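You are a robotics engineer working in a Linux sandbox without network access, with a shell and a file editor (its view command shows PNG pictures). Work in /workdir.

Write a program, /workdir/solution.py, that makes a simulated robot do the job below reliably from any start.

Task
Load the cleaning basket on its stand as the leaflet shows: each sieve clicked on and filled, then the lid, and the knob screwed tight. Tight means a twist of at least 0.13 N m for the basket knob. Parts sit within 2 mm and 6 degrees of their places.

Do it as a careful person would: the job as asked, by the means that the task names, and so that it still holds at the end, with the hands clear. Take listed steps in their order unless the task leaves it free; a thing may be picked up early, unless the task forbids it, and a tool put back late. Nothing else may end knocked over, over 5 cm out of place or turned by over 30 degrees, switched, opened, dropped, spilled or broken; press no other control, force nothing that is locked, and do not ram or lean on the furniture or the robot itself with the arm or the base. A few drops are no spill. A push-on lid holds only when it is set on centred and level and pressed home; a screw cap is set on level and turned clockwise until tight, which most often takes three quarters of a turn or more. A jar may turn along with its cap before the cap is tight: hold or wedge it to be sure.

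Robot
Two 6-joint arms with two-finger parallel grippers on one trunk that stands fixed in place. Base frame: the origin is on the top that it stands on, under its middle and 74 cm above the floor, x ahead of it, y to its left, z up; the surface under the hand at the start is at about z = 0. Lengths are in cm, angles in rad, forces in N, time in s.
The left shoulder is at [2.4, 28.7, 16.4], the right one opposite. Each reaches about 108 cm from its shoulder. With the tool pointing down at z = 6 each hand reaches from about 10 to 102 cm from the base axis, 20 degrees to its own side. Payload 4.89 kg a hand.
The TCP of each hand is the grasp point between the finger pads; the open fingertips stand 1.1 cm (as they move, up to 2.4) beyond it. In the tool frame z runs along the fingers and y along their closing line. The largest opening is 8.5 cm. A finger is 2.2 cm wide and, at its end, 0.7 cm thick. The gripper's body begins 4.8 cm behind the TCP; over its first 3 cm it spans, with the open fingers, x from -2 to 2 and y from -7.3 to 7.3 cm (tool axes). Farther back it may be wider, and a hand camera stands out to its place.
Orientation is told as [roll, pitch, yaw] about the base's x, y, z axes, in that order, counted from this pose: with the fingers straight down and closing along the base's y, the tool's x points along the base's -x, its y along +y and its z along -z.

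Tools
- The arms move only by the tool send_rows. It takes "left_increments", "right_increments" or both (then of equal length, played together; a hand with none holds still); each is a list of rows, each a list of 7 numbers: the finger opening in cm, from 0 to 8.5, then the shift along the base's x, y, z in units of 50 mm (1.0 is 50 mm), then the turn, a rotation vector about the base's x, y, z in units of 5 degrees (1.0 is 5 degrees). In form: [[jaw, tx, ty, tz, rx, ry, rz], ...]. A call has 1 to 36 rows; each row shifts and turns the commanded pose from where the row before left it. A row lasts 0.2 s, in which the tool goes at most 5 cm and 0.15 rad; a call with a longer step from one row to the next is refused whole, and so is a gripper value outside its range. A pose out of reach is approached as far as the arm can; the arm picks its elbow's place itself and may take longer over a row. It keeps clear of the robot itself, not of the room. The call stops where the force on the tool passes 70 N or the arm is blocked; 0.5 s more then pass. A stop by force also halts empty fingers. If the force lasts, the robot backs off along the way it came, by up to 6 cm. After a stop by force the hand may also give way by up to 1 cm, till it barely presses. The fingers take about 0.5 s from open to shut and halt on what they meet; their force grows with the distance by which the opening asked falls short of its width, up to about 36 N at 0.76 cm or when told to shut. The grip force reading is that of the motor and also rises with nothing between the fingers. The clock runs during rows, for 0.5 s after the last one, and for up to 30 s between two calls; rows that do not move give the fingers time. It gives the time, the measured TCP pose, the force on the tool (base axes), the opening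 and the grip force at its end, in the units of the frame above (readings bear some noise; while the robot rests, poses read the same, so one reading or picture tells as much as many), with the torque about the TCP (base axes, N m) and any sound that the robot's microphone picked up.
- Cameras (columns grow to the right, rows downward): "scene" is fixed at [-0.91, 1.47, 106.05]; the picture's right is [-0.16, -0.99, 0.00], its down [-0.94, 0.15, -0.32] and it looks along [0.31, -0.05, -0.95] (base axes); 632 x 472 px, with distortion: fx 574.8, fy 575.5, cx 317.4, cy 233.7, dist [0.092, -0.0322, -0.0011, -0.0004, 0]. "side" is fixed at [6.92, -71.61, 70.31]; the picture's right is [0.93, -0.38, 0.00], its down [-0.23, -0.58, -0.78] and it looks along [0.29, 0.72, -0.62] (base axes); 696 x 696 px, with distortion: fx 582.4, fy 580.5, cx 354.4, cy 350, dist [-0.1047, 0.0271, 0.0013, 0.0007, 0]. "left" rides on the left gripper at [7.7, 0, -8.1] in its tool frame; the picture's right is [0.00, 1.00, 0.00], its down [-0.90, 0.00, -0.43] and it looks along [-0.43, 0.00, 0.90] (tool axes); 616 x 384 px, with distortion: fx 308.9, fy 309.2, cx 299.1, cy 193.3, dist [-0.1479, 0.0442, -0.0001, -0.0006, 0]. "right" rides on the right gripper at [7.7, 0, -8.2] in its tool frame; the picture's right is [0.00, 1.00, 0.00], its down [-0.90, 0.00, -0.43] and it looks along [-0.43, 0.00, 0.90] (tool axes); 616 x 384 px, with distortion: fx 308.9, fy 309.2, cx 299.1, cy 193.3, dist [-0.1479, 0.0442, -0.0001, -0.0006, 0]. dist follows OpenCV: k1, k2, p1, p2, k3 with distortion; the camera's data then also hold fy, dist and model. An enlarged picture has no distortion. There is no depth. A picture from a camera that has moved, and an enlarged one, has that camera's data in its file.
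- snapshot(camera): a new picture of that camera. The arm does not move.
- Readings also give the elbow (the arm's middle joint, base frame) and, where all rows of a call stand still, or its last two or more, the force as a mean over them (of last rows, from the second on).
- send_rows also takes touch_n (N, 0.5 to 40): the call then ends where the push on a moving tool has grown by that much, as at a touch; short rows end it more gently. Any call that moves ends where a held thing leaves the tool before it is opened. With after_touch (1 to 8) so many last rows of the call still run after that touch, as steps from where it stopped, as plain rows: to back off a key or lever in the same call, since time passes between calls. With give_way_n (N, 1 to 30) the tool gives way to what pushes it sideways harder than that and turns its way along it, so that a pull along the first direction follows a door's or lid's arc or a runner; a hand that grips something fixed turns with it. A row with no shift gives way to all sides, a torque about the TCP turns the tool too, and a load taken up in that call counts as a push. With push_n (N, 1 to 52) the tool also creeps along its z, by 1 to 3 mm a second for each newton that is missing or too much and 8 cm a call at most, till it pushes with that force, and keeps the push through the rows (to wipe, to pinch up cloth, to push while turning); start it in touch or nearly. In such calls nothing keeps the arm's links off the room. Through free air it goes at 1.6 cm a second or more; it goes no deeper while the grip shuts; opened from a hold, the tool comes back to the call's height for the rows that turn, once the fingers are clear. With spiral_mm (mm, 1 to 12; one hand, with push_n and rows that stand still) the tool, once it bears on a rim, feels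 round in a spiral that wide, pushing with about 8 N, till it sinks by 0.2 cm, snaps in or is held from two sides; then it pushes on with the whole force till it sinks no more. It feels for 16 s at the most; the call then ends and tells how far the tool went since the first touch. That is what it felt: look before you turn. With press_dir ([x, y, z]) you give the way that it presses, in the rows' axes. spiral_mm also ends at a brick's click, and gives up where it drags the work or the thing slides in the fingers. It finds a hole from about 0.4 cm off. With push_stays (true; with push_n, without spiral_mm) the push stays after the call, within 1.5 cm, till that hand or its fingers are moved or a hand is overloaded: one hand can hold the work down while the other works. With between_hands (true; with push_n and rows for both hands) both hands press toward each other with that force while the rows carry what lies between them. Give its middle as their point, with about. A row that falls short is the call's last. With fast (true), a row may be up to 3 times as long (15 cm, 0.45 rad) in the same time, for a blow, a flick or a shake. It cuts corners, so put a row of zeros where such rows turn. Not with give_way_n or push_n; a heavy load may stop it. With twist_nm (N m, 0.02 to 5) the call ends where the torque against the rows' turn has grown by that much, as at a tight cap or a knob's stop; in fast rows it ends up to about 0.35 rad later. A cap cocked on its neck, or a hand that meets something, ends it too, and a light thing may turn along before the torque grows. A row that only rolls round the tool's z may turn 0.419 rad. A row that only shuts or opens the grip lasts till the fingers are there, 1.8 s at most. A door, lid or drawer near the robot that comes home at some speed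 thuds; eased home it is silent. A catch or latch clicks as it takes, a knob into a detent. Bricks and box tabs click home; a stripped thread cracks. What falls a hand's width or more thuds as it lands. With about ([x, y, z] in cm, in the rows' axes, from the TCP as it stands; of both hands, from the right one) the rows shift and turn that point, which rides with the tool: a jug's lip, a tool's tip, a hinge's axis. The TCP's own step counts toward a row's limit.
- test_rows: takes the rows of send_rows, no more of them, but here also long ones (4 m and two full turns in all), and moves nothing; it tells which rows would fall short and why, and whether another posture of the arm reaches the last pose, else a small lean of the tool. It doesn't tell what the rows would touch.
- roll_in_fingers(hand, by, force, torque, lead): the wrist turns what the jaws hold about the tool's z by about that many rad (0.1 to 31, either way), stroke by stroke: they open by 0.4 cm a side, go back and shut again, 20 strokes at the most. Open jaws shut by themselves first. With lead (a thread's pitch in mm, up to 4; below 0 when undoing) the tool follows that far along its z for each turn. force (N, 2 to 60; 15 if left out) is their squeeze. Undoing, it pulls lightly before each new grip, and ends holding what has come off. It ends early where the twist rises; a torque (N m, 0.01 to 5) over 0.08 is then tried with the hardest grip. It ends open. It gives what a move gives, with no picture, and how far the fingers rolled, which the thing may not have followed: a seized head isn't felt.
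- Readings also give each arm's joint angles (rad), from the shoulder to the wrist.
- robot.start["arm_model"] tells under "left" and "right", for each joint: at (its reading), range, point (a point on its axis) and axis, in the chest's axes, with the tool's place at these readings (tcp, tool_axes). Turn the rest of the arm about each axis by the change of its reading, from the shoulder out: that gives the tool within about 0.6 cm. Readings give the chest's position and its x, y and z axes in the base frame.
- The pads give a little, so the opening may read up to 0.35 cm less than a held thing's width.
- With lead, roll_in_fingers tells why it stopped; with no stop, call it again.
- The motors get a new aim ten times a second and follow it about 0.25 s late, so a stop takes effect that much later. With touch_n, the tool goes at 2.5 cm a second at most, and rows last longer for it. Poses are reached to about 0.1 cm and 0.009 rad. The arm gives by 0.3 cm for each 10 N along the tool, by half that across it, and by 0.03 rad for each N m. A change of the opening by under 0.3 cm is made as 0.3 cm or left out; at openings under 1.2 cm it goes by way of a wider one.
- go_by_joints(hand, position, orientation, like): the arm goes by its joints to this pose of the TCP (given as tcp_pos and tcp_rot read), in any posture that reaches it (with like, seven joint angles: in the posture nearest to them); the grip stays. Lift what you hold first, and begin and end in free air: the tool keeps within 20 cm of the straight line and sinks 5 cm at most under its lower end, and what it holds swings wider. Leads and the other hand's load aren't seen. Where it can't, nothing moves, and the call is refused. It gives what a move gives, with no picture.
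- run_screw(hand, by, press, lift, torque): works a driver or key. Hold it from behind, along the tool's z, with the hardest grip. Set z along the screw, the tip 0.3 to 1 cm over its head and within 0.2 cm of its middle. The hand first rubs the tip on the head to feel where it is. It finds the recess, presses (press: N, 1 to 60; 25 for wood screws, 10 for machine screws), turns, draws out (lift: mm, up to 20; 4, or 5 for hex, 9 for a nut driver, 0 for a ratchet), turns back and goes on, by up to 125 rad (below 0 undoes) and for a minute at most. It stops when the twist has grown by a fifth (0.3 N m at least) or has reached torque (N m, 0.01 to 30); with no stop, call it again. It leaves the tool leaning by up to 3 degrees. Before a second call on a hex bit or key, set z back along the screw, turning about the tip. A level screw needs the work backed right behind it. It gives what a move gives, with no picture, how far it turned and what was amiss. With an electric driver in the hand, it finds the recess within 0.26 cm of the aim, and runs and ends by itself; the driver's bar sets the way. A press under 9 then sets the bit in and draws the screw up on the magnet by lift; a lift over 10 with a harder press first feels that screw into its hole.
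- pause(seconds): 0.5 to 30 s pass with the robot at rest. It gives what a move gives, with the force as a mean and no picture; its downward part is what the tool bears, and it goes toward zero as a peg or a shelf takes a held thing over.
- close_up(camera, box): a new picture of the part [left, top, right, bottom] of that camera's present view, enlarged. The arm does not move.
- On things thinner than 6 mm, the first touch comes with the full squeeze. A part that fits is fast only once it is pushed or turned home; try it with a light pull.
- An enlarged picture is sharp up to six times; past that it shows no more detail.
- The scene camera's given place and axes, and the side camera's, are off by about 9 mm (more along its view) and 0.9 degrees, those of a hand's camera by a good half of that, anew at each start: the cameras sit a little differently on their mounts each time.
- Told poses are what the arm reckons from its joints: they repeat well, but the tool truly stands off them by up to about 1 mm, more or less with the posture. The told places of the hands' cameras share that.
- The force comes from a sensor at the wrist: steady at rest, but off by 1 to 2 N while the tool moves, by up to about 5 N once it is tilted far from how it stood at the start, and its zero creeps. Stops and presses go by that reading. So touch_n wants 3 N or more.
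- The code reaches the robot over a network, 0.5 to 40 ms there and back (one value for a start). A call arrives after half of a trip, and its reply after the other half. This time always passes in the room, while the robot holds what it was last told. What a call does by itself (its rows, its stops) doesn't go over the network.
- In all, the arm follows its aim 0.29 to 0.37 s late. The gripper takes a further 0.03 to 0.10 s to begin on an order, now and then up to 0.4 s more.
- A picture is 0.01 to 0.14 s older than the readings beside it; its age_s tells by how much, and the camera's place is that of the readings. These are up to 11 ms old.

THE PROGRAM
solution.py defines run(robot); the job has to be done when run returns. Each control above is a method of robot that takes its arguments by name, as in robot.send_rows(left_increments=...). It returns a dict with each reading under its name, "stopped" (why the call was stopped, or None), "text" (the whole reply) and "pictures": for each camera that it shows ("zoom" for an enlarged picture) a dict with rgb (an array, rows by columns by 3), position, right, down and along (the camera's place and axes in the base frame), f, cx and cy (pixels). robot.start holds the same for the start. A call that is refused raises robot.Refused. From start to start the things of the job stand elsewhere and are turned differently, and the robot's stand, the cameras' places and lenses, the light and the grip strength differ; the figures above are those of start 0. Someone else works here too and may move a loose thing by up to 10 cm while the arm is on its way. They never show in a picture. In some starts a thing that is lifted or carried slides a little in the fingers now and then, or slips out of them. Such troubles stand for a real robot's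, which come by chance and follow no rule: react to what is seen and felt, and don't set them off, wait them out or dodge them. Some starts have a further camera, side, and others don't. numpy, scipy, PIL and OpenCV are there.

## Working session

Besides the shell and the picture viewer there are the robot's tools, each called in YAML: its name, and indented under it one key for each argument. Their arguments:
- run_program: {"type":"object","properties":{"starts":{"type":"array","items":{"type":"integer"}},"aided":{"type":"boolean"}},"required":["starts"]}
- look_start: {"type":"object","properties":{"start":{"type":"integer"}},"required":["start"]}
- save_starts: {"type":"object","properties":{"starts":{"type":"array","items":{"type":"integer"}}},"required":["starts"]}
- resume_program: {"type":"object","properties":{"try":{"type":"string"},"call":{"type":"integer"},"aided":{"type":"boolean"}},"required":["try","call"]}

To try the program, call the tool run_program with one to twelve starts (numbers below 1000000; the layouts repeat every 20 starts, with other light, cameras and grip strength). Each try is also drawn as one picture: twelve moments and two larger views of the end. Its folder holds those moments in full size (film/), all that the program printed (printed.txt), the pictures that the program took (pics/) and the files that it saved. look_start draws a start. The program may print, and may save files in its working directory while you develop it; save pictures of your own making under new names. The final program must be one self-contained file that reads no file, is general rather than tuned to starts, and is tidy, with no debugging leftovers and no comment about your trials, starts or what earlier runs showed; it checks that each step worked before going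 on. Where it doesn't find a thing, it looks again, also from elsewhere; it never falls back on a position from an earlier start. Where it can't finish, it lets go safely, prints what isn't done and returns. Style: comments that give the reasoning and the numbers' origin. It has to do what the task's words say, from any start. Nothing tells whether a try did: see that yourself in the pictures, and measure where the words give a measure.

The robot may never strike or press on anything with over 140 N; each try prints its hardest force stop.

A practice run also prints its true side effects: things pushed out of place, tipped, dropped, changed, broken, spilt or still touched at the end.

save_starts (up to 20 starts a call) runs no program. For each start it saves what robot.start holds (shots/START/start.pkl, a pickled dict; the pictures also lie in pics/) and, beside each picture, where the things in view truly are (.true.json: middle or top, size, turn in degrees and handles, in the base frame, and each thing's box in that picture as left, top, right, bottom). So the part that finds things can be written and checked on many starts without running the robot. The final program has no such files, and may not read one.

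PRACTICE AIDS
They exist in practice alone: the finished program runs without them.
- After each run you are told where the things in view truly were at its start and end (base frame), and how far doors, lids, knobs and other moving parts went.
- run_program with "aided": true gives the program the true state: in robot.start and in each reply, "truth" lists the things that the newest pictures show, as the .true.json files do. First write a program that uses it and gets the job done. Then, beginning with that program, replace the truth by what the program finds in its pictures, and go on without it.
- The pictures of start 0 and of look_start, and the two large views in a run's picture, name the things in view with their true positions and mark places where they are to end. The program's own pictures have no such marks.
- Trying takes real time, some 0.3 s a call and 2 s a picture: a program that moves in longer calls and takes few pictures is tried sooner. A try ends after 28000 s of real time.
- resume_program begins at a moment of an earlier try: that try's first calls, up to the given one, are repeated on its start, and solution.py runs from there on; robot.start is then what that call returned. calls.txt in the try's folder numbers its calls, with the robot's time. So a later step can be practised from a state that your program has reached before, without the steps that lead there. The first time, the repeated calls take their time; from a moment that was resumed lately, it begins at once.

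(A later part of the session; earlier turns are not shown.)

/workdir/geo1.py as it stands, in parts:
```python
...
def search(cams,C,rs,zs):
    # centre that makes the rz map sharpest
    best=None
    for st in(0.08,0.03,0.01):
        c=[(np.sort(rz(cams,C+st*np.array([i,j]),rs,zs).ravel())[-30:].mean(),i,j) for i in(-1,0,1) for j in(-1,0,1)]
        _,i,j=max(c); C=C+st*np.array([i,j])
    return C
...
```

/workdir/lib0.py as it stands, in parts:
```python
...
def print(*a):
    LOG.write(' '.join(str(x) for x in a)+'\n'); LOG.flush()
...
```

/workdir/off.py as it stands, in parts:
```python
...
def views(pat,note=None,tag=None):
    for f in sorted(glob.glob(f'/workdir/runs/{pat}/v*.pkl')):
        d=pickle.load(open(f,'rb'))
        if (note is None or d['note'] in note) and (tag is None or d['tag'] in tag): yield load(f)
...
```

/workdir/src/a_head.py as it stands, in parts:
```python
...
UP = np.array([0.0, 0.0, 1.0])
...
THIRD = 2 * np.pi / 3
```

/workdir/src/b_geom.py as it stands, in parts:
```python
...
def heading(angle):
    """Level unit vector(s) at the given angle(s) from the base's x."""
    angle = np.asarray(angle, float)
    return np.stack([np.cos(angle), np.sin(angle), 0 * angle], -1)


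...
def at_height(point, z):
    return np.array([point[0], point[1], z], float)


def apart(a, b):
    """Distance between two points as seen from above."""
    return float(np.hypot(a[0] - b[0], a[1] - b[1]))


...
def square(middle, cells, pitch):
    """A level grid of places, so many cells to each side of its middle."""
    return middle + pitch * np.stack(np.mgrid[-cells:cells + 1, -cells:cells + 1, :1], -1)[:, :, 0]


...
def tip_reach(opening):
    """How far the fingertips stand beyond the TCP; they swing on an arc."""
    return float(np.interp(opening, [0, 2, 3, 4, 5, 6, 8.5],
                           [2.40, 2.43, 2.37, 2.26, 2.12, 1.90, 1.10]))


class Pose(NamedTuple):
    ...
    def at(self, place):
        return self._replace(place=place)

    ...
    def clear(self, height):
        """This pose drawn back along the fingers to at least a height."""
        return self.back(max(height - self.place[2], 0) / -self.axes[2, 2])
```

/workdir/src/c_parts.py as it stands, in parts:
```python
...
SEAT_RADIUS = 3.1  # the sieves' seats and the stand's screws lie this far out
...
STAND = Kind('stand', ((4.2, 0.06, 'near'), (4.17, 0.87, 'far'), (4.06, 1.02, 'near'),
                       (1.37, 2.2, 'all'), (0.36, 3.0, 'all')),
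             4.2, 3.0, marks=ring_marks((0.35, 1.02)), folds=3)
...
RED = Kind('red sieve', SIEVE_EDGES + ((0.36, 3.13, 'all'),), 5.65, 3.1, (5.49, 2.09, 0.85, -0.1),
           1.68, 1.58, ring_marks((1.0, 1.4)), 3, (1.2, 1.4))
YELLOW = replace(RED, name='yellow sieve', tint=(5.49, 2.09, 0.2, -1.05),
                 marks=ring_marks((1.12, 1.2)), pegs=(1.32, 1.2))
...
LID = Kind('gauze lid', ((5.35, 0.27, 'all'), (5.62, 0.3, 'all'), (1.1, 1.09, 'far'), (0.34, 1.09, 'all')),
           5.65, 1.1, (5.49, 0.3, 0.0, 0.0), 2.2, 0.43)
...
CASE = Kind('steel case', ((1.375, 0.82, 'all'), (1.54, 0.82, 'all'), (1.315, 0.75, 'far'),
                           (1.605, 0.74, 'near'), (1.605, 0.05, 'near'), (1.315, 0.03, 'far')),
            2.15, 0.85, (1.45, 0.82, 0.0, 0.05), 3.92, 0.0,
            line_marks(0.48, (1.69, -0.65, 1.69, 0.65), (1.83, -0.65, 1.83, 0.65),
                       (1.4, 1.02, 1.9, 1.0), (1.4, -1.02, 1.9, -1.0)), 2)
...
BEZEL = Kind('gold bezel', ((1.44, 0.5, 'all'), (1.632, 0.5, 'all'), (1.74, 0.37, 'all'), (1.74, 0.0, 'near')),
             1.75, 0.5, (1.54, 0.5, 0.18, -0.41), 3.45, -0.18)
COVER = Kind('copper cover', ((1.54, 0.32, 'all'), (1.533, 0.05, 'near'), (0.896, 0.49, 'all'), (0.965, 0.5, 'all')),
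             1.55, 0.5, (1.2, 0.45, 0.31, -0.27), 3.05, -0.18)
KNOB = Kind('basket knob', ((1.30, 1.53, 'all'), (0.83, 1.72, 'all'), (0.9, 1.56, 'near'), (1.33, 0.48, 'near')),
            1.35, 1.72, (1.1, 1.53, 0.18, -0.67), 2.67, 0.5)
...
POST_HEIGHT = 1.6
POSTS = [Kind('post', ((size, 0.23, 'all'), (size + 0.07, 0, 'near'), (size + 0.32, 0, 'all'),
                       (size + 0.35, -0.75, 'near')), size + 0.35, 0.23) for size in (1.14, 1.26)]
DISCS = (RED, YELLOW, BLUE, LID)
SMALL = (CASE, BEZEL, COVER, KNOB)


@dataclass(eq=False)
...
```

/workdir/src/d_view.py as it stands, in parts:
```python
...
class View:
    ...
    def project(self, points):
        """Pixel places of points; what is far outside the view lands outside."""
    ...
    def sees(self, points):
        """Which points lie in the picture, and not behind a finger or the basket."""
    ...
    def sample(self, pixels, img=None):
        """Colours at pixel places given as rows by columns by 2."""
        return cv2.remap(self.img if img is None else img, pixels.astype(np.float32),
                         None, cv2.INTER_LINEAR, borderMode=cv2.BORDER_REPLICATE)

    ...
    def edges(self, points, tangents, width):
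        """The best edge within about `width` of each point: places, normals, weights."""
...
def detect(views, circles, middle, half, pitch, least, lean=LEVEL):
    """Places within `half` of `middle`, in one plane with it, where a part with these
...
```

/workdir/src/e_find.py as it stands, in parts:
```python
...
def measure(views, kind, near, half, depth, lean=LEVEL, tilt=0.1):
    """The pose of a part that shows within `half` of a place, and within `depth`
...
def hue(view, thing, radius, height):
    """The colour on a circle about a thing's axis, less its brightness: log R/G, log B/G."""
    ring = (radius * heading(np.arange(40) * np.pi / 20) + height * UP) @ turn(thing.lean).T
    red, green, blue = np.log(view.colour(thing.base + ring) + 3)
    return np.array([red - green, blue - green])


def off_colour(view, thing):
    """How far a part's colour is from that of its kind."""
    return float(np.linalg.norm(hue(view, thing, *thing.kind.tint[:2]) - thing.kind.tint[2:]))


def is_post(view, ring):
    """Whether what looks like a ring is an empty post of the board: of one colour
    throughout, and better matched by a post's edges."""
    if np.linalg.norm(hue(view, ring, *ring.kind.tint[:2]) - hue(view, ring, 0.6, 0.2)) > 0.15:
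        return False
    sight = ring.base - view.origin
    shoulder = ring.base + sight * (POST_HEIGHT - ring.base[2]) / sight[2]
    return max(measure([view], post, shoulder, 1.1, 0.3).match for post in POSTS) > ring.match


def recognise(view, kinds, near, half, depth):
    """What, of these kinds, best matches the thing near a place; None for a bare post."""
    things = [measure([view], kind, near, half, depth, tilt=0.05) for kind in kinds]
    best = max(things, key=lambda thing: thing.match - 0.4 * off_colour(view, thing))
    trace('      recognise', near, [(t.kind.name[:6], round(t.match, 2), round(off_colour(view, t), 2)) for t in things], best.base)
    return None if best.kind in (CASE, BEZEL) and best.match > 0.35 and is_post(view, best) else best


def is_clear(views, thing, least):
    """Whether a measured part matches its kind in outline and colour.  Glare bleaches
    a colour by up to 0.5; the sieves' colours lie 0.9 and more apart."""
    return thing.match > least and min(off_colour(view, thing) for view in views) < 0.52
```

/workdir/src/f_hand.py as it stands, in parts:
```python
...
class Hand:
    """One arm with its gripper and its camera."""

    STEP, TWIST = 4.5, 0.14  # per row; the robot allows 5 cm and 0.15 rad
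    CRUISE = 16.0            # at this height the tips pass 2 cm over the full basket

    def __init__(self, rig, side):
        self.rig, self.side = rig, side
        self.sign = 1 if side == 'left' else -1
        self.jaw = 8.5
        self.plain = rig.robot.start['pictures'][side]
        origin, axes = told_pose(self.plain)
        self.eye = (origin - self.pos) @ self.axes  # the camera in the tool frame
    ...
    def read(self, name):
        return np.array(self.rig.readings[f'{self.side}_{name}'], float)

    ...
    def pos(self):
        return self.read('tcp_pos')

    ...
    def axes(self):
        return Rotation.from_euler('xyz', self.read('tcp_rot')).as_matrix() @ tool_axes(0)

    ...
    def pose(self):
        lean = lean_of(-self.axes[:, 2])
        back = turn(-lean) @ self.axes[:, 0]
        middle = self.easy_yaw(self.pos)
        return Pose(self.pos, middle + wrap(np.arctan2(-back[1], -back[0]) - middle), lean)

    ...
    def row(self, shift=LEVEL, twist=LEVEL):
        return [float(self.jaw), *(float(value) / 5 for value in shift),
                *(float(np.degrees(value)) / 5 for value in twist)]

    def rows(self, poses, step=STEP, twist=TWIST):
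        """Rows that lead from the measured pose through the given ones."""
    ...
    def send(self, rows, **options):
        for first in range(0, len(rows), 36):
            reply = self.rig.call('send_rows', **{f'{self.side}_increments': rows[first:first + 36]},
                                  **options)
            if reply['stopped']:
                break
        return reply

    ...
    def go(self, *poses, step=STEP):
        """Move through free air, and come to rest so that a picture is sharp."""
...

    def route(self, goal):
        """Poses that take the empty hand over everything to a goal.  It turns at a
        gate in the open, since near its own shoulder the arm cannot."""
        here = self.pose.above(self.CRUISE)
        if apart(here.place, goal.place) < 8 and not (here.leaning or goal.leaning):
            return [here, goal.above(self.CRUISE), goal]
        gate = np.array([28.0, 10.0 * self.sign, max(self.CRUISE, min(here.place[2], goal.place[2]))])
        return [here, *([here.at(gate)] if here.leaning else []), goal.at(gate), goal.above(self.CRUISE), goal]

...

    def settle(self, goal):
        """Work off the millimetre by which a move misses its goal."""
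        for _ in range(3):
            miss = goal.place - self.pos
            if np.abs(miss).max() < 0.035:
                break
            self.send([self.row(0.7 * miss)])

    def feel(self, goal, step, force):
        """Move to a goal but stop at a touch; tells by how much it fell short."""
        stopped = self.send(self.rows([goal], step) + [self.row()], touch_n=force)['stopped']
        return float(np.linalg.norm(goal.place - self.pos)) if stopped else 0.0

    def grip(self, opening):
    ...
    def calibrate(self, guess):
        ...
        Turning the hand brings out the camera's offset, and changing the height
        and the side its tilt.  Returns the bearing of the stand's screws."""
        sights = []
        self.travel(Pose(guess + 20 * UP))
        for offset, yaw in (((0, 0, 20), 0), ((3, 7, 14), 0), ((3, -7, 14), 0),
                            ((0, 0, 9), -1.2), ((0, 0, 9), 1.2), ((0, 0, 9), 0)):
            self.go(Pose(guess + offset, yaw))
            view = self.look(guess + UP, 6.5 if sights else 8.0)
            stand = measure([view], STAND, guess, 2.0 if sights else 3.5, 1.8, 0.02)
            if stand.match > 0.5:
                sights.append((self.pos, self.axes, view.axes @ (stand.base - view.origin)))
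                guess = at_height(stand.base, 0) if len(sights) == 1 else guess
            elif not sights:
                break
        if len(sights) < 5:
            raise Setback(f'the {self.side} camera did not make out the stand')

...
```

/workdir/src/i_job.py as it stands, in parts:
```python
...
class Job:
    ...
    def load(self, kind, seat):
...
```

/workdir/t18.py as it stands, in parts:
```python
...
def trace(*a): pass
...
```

```bash
cd /workdir && python - <<'E'
import glob,re,json,numpy as np
for f in sorted(glob.glob('runs/019_start*/log.txt')):
    s=int(f.split('start')[1].split('/')[0]); d=json.load(open(glob.glob(f'shots/{s}/pics/*scene*.true.json')[0])); T=d if isinstance(d,list) else d.get('things',d)
    for l in open(f):
        if '  view' in l: tag=l.split()[-1]; n=l.split()[-2]
        m=re.search(r'recognise \[.*?\] (\[.*\]) \[(.*)\]',l)
        if m and tag=='survey':
            r=eval(m[1].replace('np.float64','')); b=max(r,key=lambda x:x[1]-.4*x[2]); p=np.array(m[2].split(),float)
            t=min((t for t in T if 'centre' in t),key=lambda t:np.hypot(*(p[:2]-t['centre'][:2])))
            d=np.hypot(*(p[:2]-t['centre'][:2])); right=d<.5 and b[0].split()[0][:4] in t['name']
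            if (b[1]>.6 and (b[2]>.3 or not right)) or (right and b[1]<.62): print(s,n,l.split()[0],b,p.round(1),t['name'],round(d,1))
E
```

```text
1 89 278.3 ('steel ', 0.63, 0.07) [ 19.2 -20.6  -0.1] empty steel case 5.1
1 128 392.1 ('yellow', 0.91, 0.2) [39.3 30.2 -0. ] yellow rimmed sieve 6.0
11 14 34.0 ('basket', 0.94, 0.57) [20.3  2.9 -0.1] basket knob 0.1
11 30 76.7 ('gold b', 0.87, 0.48) [ 19.8 -17.9   1.6] gold bezel 0.1
11 33 76.7 ('gold b', 0.85, 0.49) [ 15.9 -22.7   1.7] gold bezel 0.1
11 35 76.7 ('copper', 0.5, 0.05) [ 20.2 -26.    0.4] copper case cover 0.2
11 72 166.1 ('red si', 0.85, 0.07) [13.  19.4 -0.1] red rimmed sieve 7.1
11 150 688.3 ('copper', 0.51, 0.05) [ 20.2 -26.    0.5] copper case cover 0.2
11 151 688.3 ('gold b', 0.55, 0.17) [ 16.  -22.7  -0.4] gold bezel 0.1
11 155 688.3 ('gold b', 0.53, 0.16) [ 20.1 -17.7  -0.5] gold bezel 0.3
11 166 688.3 ('copper', 0.34, 0.19) [ 23.6 -21.3   1.8] copper case cover 0.5
11 186 744.8 ('copper', 0.5, 0.06) [ 20.3 -26.    0.4] copper case cover 0.2
11 187 744.8 ('gold b', 0.55, 0.17) [ 16.  -22.7  -0.4] gold bezel 0.2
11 189 744.8 ('gold b', 0.56, 0.17) [ 20.1 -17.7  -0.4] gold bezel 0.3
11 199 744.8 ('copper', 0.34, 0.19) [ 23.6 -21.3   1.8] copper case cover 0.5
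14 35 73.7 ('gold b', 0.94, 0.45) [ 22.7 -28.7   1.5] gold bezel 0.1
14 105 433.9 ('gold b', 0.94, 0.44) [ 22.7 -28.7   1.6] gold bezel 0.1
14 112 433.9 ('gold b', 0.57, 0.14) [ 25.3 -23.   -0.6] gold bezel 0.5
14 119 433.9 ('gold b', 0.48, 0.13) [ 27.5 -17.   -0.4] gold bezel 0.4
14 138 525.6 ('gold b', 0.89, 0.06) [ 35.4 -31.3  -0.1] copper case cover 7.5
14 147 525.6 ('gold b', 0.57, 0.14) [ 25.3 -23.   -0.6] gold bezel 0.5
14 151 525.6 ('gold b', 0.55, 0.12) [ 27.6 -17.   -0.6] gold bezel 0.5
14 203 730.6 ('gold b', 0.57, 0.14) [ 25.3 -23.   -0.6] gold bezel 0.5
14 205 730.6 ('gold b', 0.56, 0.12) [ 27.5 -16.9  -0.5] gold bezel 0.4
14 235 791.0 ('gold b', 0.57, 0.12) [ 27.5 -16.9  -0.5] gold bezel 0.4
14 240 791.0 ('gold b', 0.57, 0.14) [ 25.3 -23.   -0.6] gold bezel 0.4
14 272 842.9 ('steel ', 0.5, 0.39) [ 19.5 -20.9   0.9] empty steel case 0.2
14 273 842.9 ('gold b', 0.58, 0.13) [ 25.3 -23.   -0.6] gold bezel 0.5
14 276 842.9 ('gold b', 0.58, 0.13) [ 27.6 -17.   -0.6] gold bezel 0.5
14 339 965.5 ('gold b', 0.58, 0.13) [ 25.3 -23.   -0.6] gold bezel 0.5
14 342 965.5 ('gold b', 0.56, 0.13) [ 27.6 -17.   -0.6] gold bezel 0.5
14 407 1082.1 ('gold b', 0.59, 0.14) [ 25.3 -23.   -0.6] gold bezel 0.5
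14 408 1082.1 ('gold b', 0.58, 0.12) [ 27.5 -17.   -0.5] gold bezel 0.5
14 441 1143.5 ('gold b', 0.48, 0.1) [ 24.7 -22.6   1.4] gold bezel 0.3
14 470 1192.5 ('gold b', 0.54, 0.13) [ 27.6 -16.9  -0.5] gold bezel 0.5
14 471 1192.5 ('gold b', 0.59, 0.14) [ 25.4 -22.9  -0.6] gold bezel 0.5
14 508 1256.2 ('gold b', 0.57, 0.14) [ 25.3 -22.9  -0.7] gold bezel 0.5
14 510 1256.2 ('gold b', 0.57, 0.13) [ 27.6 -16.9  -0.5] gold bezel 0.5
14 543 1319.5 ('gold b', 0.56, 0.13) [ 27.6 -17.   -0.5] gold bezel 0.5
14 547 1319.5 ('gold b', 0.58, 0.14) [ 25.3 -23.   -0.6] gold bezel 0.5
16 40 79.1 ('basket', 0.91, 0.71) [ 12.3 -15.3  -0.2] basket knob 0.0
16 144 683.6 ('basket', 0.91, 0.75) [ 12.3 -15.3  -0.1] basket knob 0.0
16 149 683.6 ('steel ', 0.5, 0.2) [ 23.6 -19.2   0.7] empty steel case 0.0
16 157 683.6 ('steel ', 0.46, 0.23) [ 23.7 -25.2   1.4] empty steel case 0.3
16 167 683.6 ('steel ', 0.44, 0.22) [ 24.  -31.4   1.3] empty steel case 0.3
16 191 753.9 ('steel ', 0.46, 0.23) [ 23.7 -19.1   0.7] empty steel case 0.2
16 200 753.9 ('steel ', 0.42, 0.22) [ 24.  -25.    1.9] empty steel case 0.4
16 202 753.9 ('gold b', 0.5, 0.24) [ 29.4 -24.6   1.9] gold bezel 0.5
17 74 158.2 ('red si', 0.86, 0.1) [11.1 16.3  0.1] red rimmed sieve 9.1
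5 14 33.4 ('basket', 0.95, 0.6) [24.8  3.1 -0.1] basket knob 0.1
6 29 79.5 ('gold b', 0.88, 0.44) [ 19.2 -20.5   1.7] gold bezel 0.1
6 31 79.5 ('gold b', 0.86, 0.45) [ 15.3 -25.3   1.7] gold bezel 0.1
6 37 79.5 ('gold b', 0.93, 0.45) [ 23.1 -15.6   1.7] gold bezel 0.0
9 66 174.6 ('red si', 0.86, 0.0) [19.   7.3 -0. ] red rimmed sieve 0.5
9 122 614.1 ('blue s', 0.79, 0.07) [31.9  4.9  0. ] blue rimmed sieve 8.6
9 196 796.5 ('gold b', 0.43, 0.16) [ 33.4 -32.1   1.5] gold bezel 0.4
9 239 871.1 ('gold b', 0.53, 0.18) [ 30.8 -27.   -0.5] gold bezel 0.4
9 242 871.1 ('steel ', 0.45, 0.3) [ 29.2 -35.4  -0.2] empty steel case 0.3
```

```bash
cd /workdir && python - <<'E'
import re
def sub(f,a,b,n=1):
    s=open(f).read(); assert s.count(a)>=1,(f,a); open(f,'w').write(s.replace(a,b) if n==0 else s.replace(a,b,n))
# ---- parts
sub('src/c_parts.py',"""SMALL = (CASE, BEZEL, COVER, KNOB)
""","""SMALL = (CASE, BEZEL, COVER, KNOB)
THREEFOLD = (CASE, BEZEL, COVER)  # there are three of each of these, and one of the others
""")
# ---- finding
s=open('src/e_find.py').read()
s=s[:s.index('def is_post(')]+'''def is_post(view, ring):
    """Whether what looks like a ring is an empty post of the board: of one colour
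    throughout, and better matched by a post's edges."""
    if np.linalg.norm(hue(view, ring, *ring.kind.tint[:2]) - hue(view, ring, 0.6, 0.2)) > 0.15:
        return False
    sight = ring.base - view.origin
    shoulder = ring.base + sight * (POST_HEIGHT - ring.base[2]) / sight[2]
    return max(measure([view], post, shoulder, 1.1, 0.3).match for post in POSTS) > ring.match


def recognise(view, kinds, near, half, depth):
    """What, of these kinds, best matches the thing near a place."""
    things = [measure([view], kind, near, half, depth, tilt=0.05) for kind in kinds]
    trace('      recognise', near, [(t.kind.name[:6], round(t.match, 2), round(off_colour(view, t), 2)) for t in things], max(things, key=lambda t: t.match).base)
    return max(things, key=lambda thing: thing.match - 0.4 * off_colour(view, thing))


def is_clear(views, thing, least):
    """Whether a measured part truly is one of its kind.  Only their colours, 0.9 apart,
    tell the sieves from each other; glare may bleach a metal part by nearly that much."""
    off = min(off_colour(view, thing) for view in views)
    return (thing.match > least and off < (0.5 if thing.kind in DISCS else 0.85)
            and not (thing.kind in (CASE, BEZEL) and is_post(views[0], thing)))
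'''
open('src/e_find.py','w').write(s)
# ---- hand
f='src/f_hand.py'
sub(f,"CRUISE = 16.0            # at this height the tips pass 2 cm over the full basket",
      "CRUISE = 17.0            # at this height the tips pass over the full basket, even leaning")
s=open(f).read()
a,b=s.index('    def route('),s.index('    def settle(')
s=s[:a]+'''    def gate(self, height):
        """A place in the open at which the arm can turn its hand any way."""
        return np.array([28.0, 10.0 * self.sign, height])

    def route(self, goal):
        """Poses that take the empty hand over everything to a goal.  A leaning hand
        comes and goes along its fingers, as near its shoulder the arm has no other way."""
        here, there = self.pose.clear(self.CRUISE), goal.clear(self.CRUISE)
        if apart(here.place, there.place) < 8 and not (here.leaning or goal.leaning):
            return [here, there, goal]
        gate = self.gate(min(here.place[2], there.place[2]))
        return [here, *([here.at(gate)] if here.leaning else []), goal.at(gate), there, goal]

    def travel(self, goal):
        self.go(*self.route(goal))

    def withdraw(self):
        """Get the empty hand up and clear from wherever it is."""
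        self.send(self.rows([self.pose.clear(self.CRUISE)]) + [self.row()])
        if self.pos[2] < self.CRUISE - 1:
            self.feel(self.pose.at(self.gate(self.CRUISE + 5)), 2.0, 10)

'''+s[b:]
s=s.replace("""            if np.abs(miss).max() < 0.035:
""","""            if np.abs(miss).max() < 0.05:  # the joints stick by about this much
""")
s=s.replace("""        return float(np.linalg.norm(goal.place - self.pos)) if stopped else 0.0
""","""        short = float(np.linalg.norm(goal.place - self.pos))
        return short if stopped or short > 0.3 else 0.0
""")
s=s.replace("stand = measure([view], STAND, guess, 2.0 if sights else 3.5, 1.8, 0.02)","stand = measure([view], STAND, guess, 2.0 if sights else 3.5, 1.8, tilt=0.02)")
open(f,'w').write(s)
E
cat > /workdir/src/g_bench.py <<'E'


# --------------------------------------------------------------------- bench

class Bench:
    """What is known of the table: its loose parts, its bare ground, and the basket."""

    CELL = 0.4
    # The stretch of table that the two arms can work on.
    GRID = np.stack([*np.meshgrid(np.arange(3, 59, CELL), np.arange(-50, 50, CELL), indexing='ij'),
                     np.zeros((140, 250))], -1)

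    def __init__(self):
        self.loose = []
        self.basket = []   # the stand, then all that is on it
        self.posts = []    # of the board, from which a part was taken
        self.unclear = []  # places where something showed that was no level part
        self.bare = np.zeros(self.GRID.shape[:2], bool)

    @property
    def stand(self):
        return self.basket[0].base

    @property
    def top(self):
        return max(thing.base[2] + thing.kind.height for thing in self.basket)

    @property
    def discs(self):
        return [thing for thing in self.basket if thing.kind in DISCS]

    def holds(self, place):
        """Whether a place is in or over the basket."""
        return apart(place, self.stand) < RED.radius and place[2] > 2

    def lacks(self, kind):
        """Whether a part of this kind is neither in the basket nor known to lie somewhere."""
        return sum(thing.kind is kind for thing in self.loose + self.basket) < (3 if kind in THREEFOLD else 1)

    def under(self, thing, margin):
        """The cells that a thing covers."""
        return np.linalg.norm((self.GRID - thing.base)[..., :2], axis=-1) < thing.kind.radius + margin

    def note(self, thing):
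        """Take in a part that was seen; it replaces what was thought to lie there."""
        self.loose = [known for known in self.loose if apart(known.base, thing.base) > 1.5
                      or abs(known.base[2] - thing.base[2]) > 0.4 and known.kind is not thing.kind] + [thing]

    def forget(self, thing):
        self.loose = [known for known in self.loose if known is not thing]

    def look(self, hand, place=None, half=None):
        """A hand's view, with what the basket hides of the table marked as unseen."""
        view = hand.look(place, half)
        if place is None or not self.holds(place):
            view.screens = [disc.base + rise * UP for disc in self.discs for rise in (0, disc.kind.circles[0][1])]
        return view

    def survey(self, hand):
        """Note the level parts and the bare ground that a hand sees from where it is."""
        wide = self.look(hand)
        flat = wide.sample(wide.project(self.GRID), cv2.GaussianBlur(wide.img, (0, 0), 0.8))
        # The table's own mottling stays under 17 levels from cell to cell.
        smooth = cv2.morphologyEx(flat, cv2.MORPH_GRADIENT, np.ones((3, 3))).max(-1) < 17
        self.bare = np.where(wide.sees(self.GRID), smooth, self.bare)
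        middle = at_height(hand.pos + [8, 0, 0], 0)
        # Small parts lie on the table or on the posts of a board, 1.6 cm up.
        for kinds, height, depth in ((DISCS, 0.3, 0.5), (SMALL, 0.9, 1.1)):
            spots = sorted((found for kind in kinds if kind is not YELLOW
                            for found in detect([wide], kind.circles, middle + height * UP, 30, 0.15, 0.24)),
                           key=lambda found: -found[0])
            for thing in [thing for thing in self.loose if thing.kind in kinds and thing.tilt < 0.1]:
                in_view = wide.sees(square(thing.base, 1, thing.kind.radius)).all()
                if in_view and not any(apart(spot, thing.base) < 1.2 for _, spot in spots):
                    self.forget(thing)
            done = [thing.base for thing in self.loose]
            for score, spot in spots:
                if any(apart(spot, place) < 1.6 for place in done) or any(
                        apart(spot, thing.base) < 5.4 for thing in self.loose + self.basket
                        if thing.kind.radius > 4):
                    continue
                view = self.look(hand, spot + UP, kinds[0].radius + 1.3)
                thing = recognise(view, kinds, spot, 1.2, depth)
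                done.append(spot)
                # A level part shows two thirds of its edges or more, a tilted one about a third.
                if is_clear([view], thing, 0.6) and apart(thing.base, self.stand) > 5:
                    self.note(thing)
                    done.append(thing.base)
                elif thing.match > 0.25 and all(apart(spot, place) > 4 for place in self.unclear):
                    self.unclear.append(at_height(spot, 0))
        trace('survey', hand.side, [(t.kind.name, t.base.round(1).tolist()) for t in self.loose], len(self.unclear))

    def free_spots(self, thing):
        """Places on the table with room for a part and the fingers, nearest first."""
        bare = self.bare.copy()
        for other in self.loose + self.basket:
            if other is not thing:
                bare &= ~self.under(other, 0.5)
        room = distance_transform_edt(np.pad(bare, 1))[1:-1, 1:-1] * self.CELL
        spots = self.GRID[::4, ::4][room[::4, ::4] > max(thing.kind.radius + 0.8, 3.6)]
        # The hand needs 13 cm from the basket's axis, whichever way it is turned.
        return sorted((spot for spot in spots if apart(spot, self.stand) > 13.5),
                      key=lambda spot: apart(spot, thing.base))

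    def obstacles(self, but):
        """All that is known but one part, as upright cylinders: x, y, radius, top."""
        found = []
        for thing in self.loose + self.basket + self.posts:
            (x, y, z), kind = thing.base, thing.kind
            if thing is but:
                continue
            if kind.pegs:
                found.append((x, y, 0.84, z + kind.height))
                found += [(x + dx, y + dy, 0.4, z + 2.1) for dx, dy, _ in 5.3 * heading(np.arange(48) * np.pi / 24)]
                found += [(x + dx, y + dy, kind.pegs[0], z + kind.pegs[1])
                          for dx, dy, _ in SEAT_RADIUS * heading(thing.bearing + THIRD * np.arange(3))]
            elif kind in (STAND, LID):
                found += [(x, y, kind.radius, z + (1.0 if kind is STAND else 0.3)), (x, y, 1.3, z + kind.height)]
            else:
                found.append((x, y, kind.radius, z + kind.height + kind.radius * np.sin(thing.tilt)))
        return np.array(found)


def clearance(pose, opening, obstacles):
    """The least gap between the hand at a pose and the obstacles."""
    half, reach = opening / 2, tip_reach(opening)
    # The hand as balls in the tool frame: tips, fingers, links, body, camera.
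    balls = np.array([(x, side * y, z, radius) for side in (1, -1) for x, y, z, radius in (
        (0.7, half + 0.35, reach - 0.4, 0.42), (-0.7, half + 0.35, reach - 0.4, 0.42),
        (0, half + 0.35, reach - 0.4, 0.42), (0, half + 0.7, 0.1, 1.0), (0, half + 1.7, -2.2, 1.8),
        (0, 4.8, -6.3, 2.4), (0, 0, -8.5, 3.9), (0, 0, -13, 4.2), (8.3, 0, -10, 3.2))])
    middles = pose.place + balls[:, :3] @ pose.axes.T
    aside = np.linalg.norm(middles[:, None, :2] - obstacles[:, :2], axis=-1) - obstacles[:, 2]
    over = middles[:, None, 2] - obstacles[:, 3]
    return float((np.hypot(np.maximum(aside, 0), np.maximum(over, 0)) - balls[:, 3:]).min())
E
```

```text
(no output)
```

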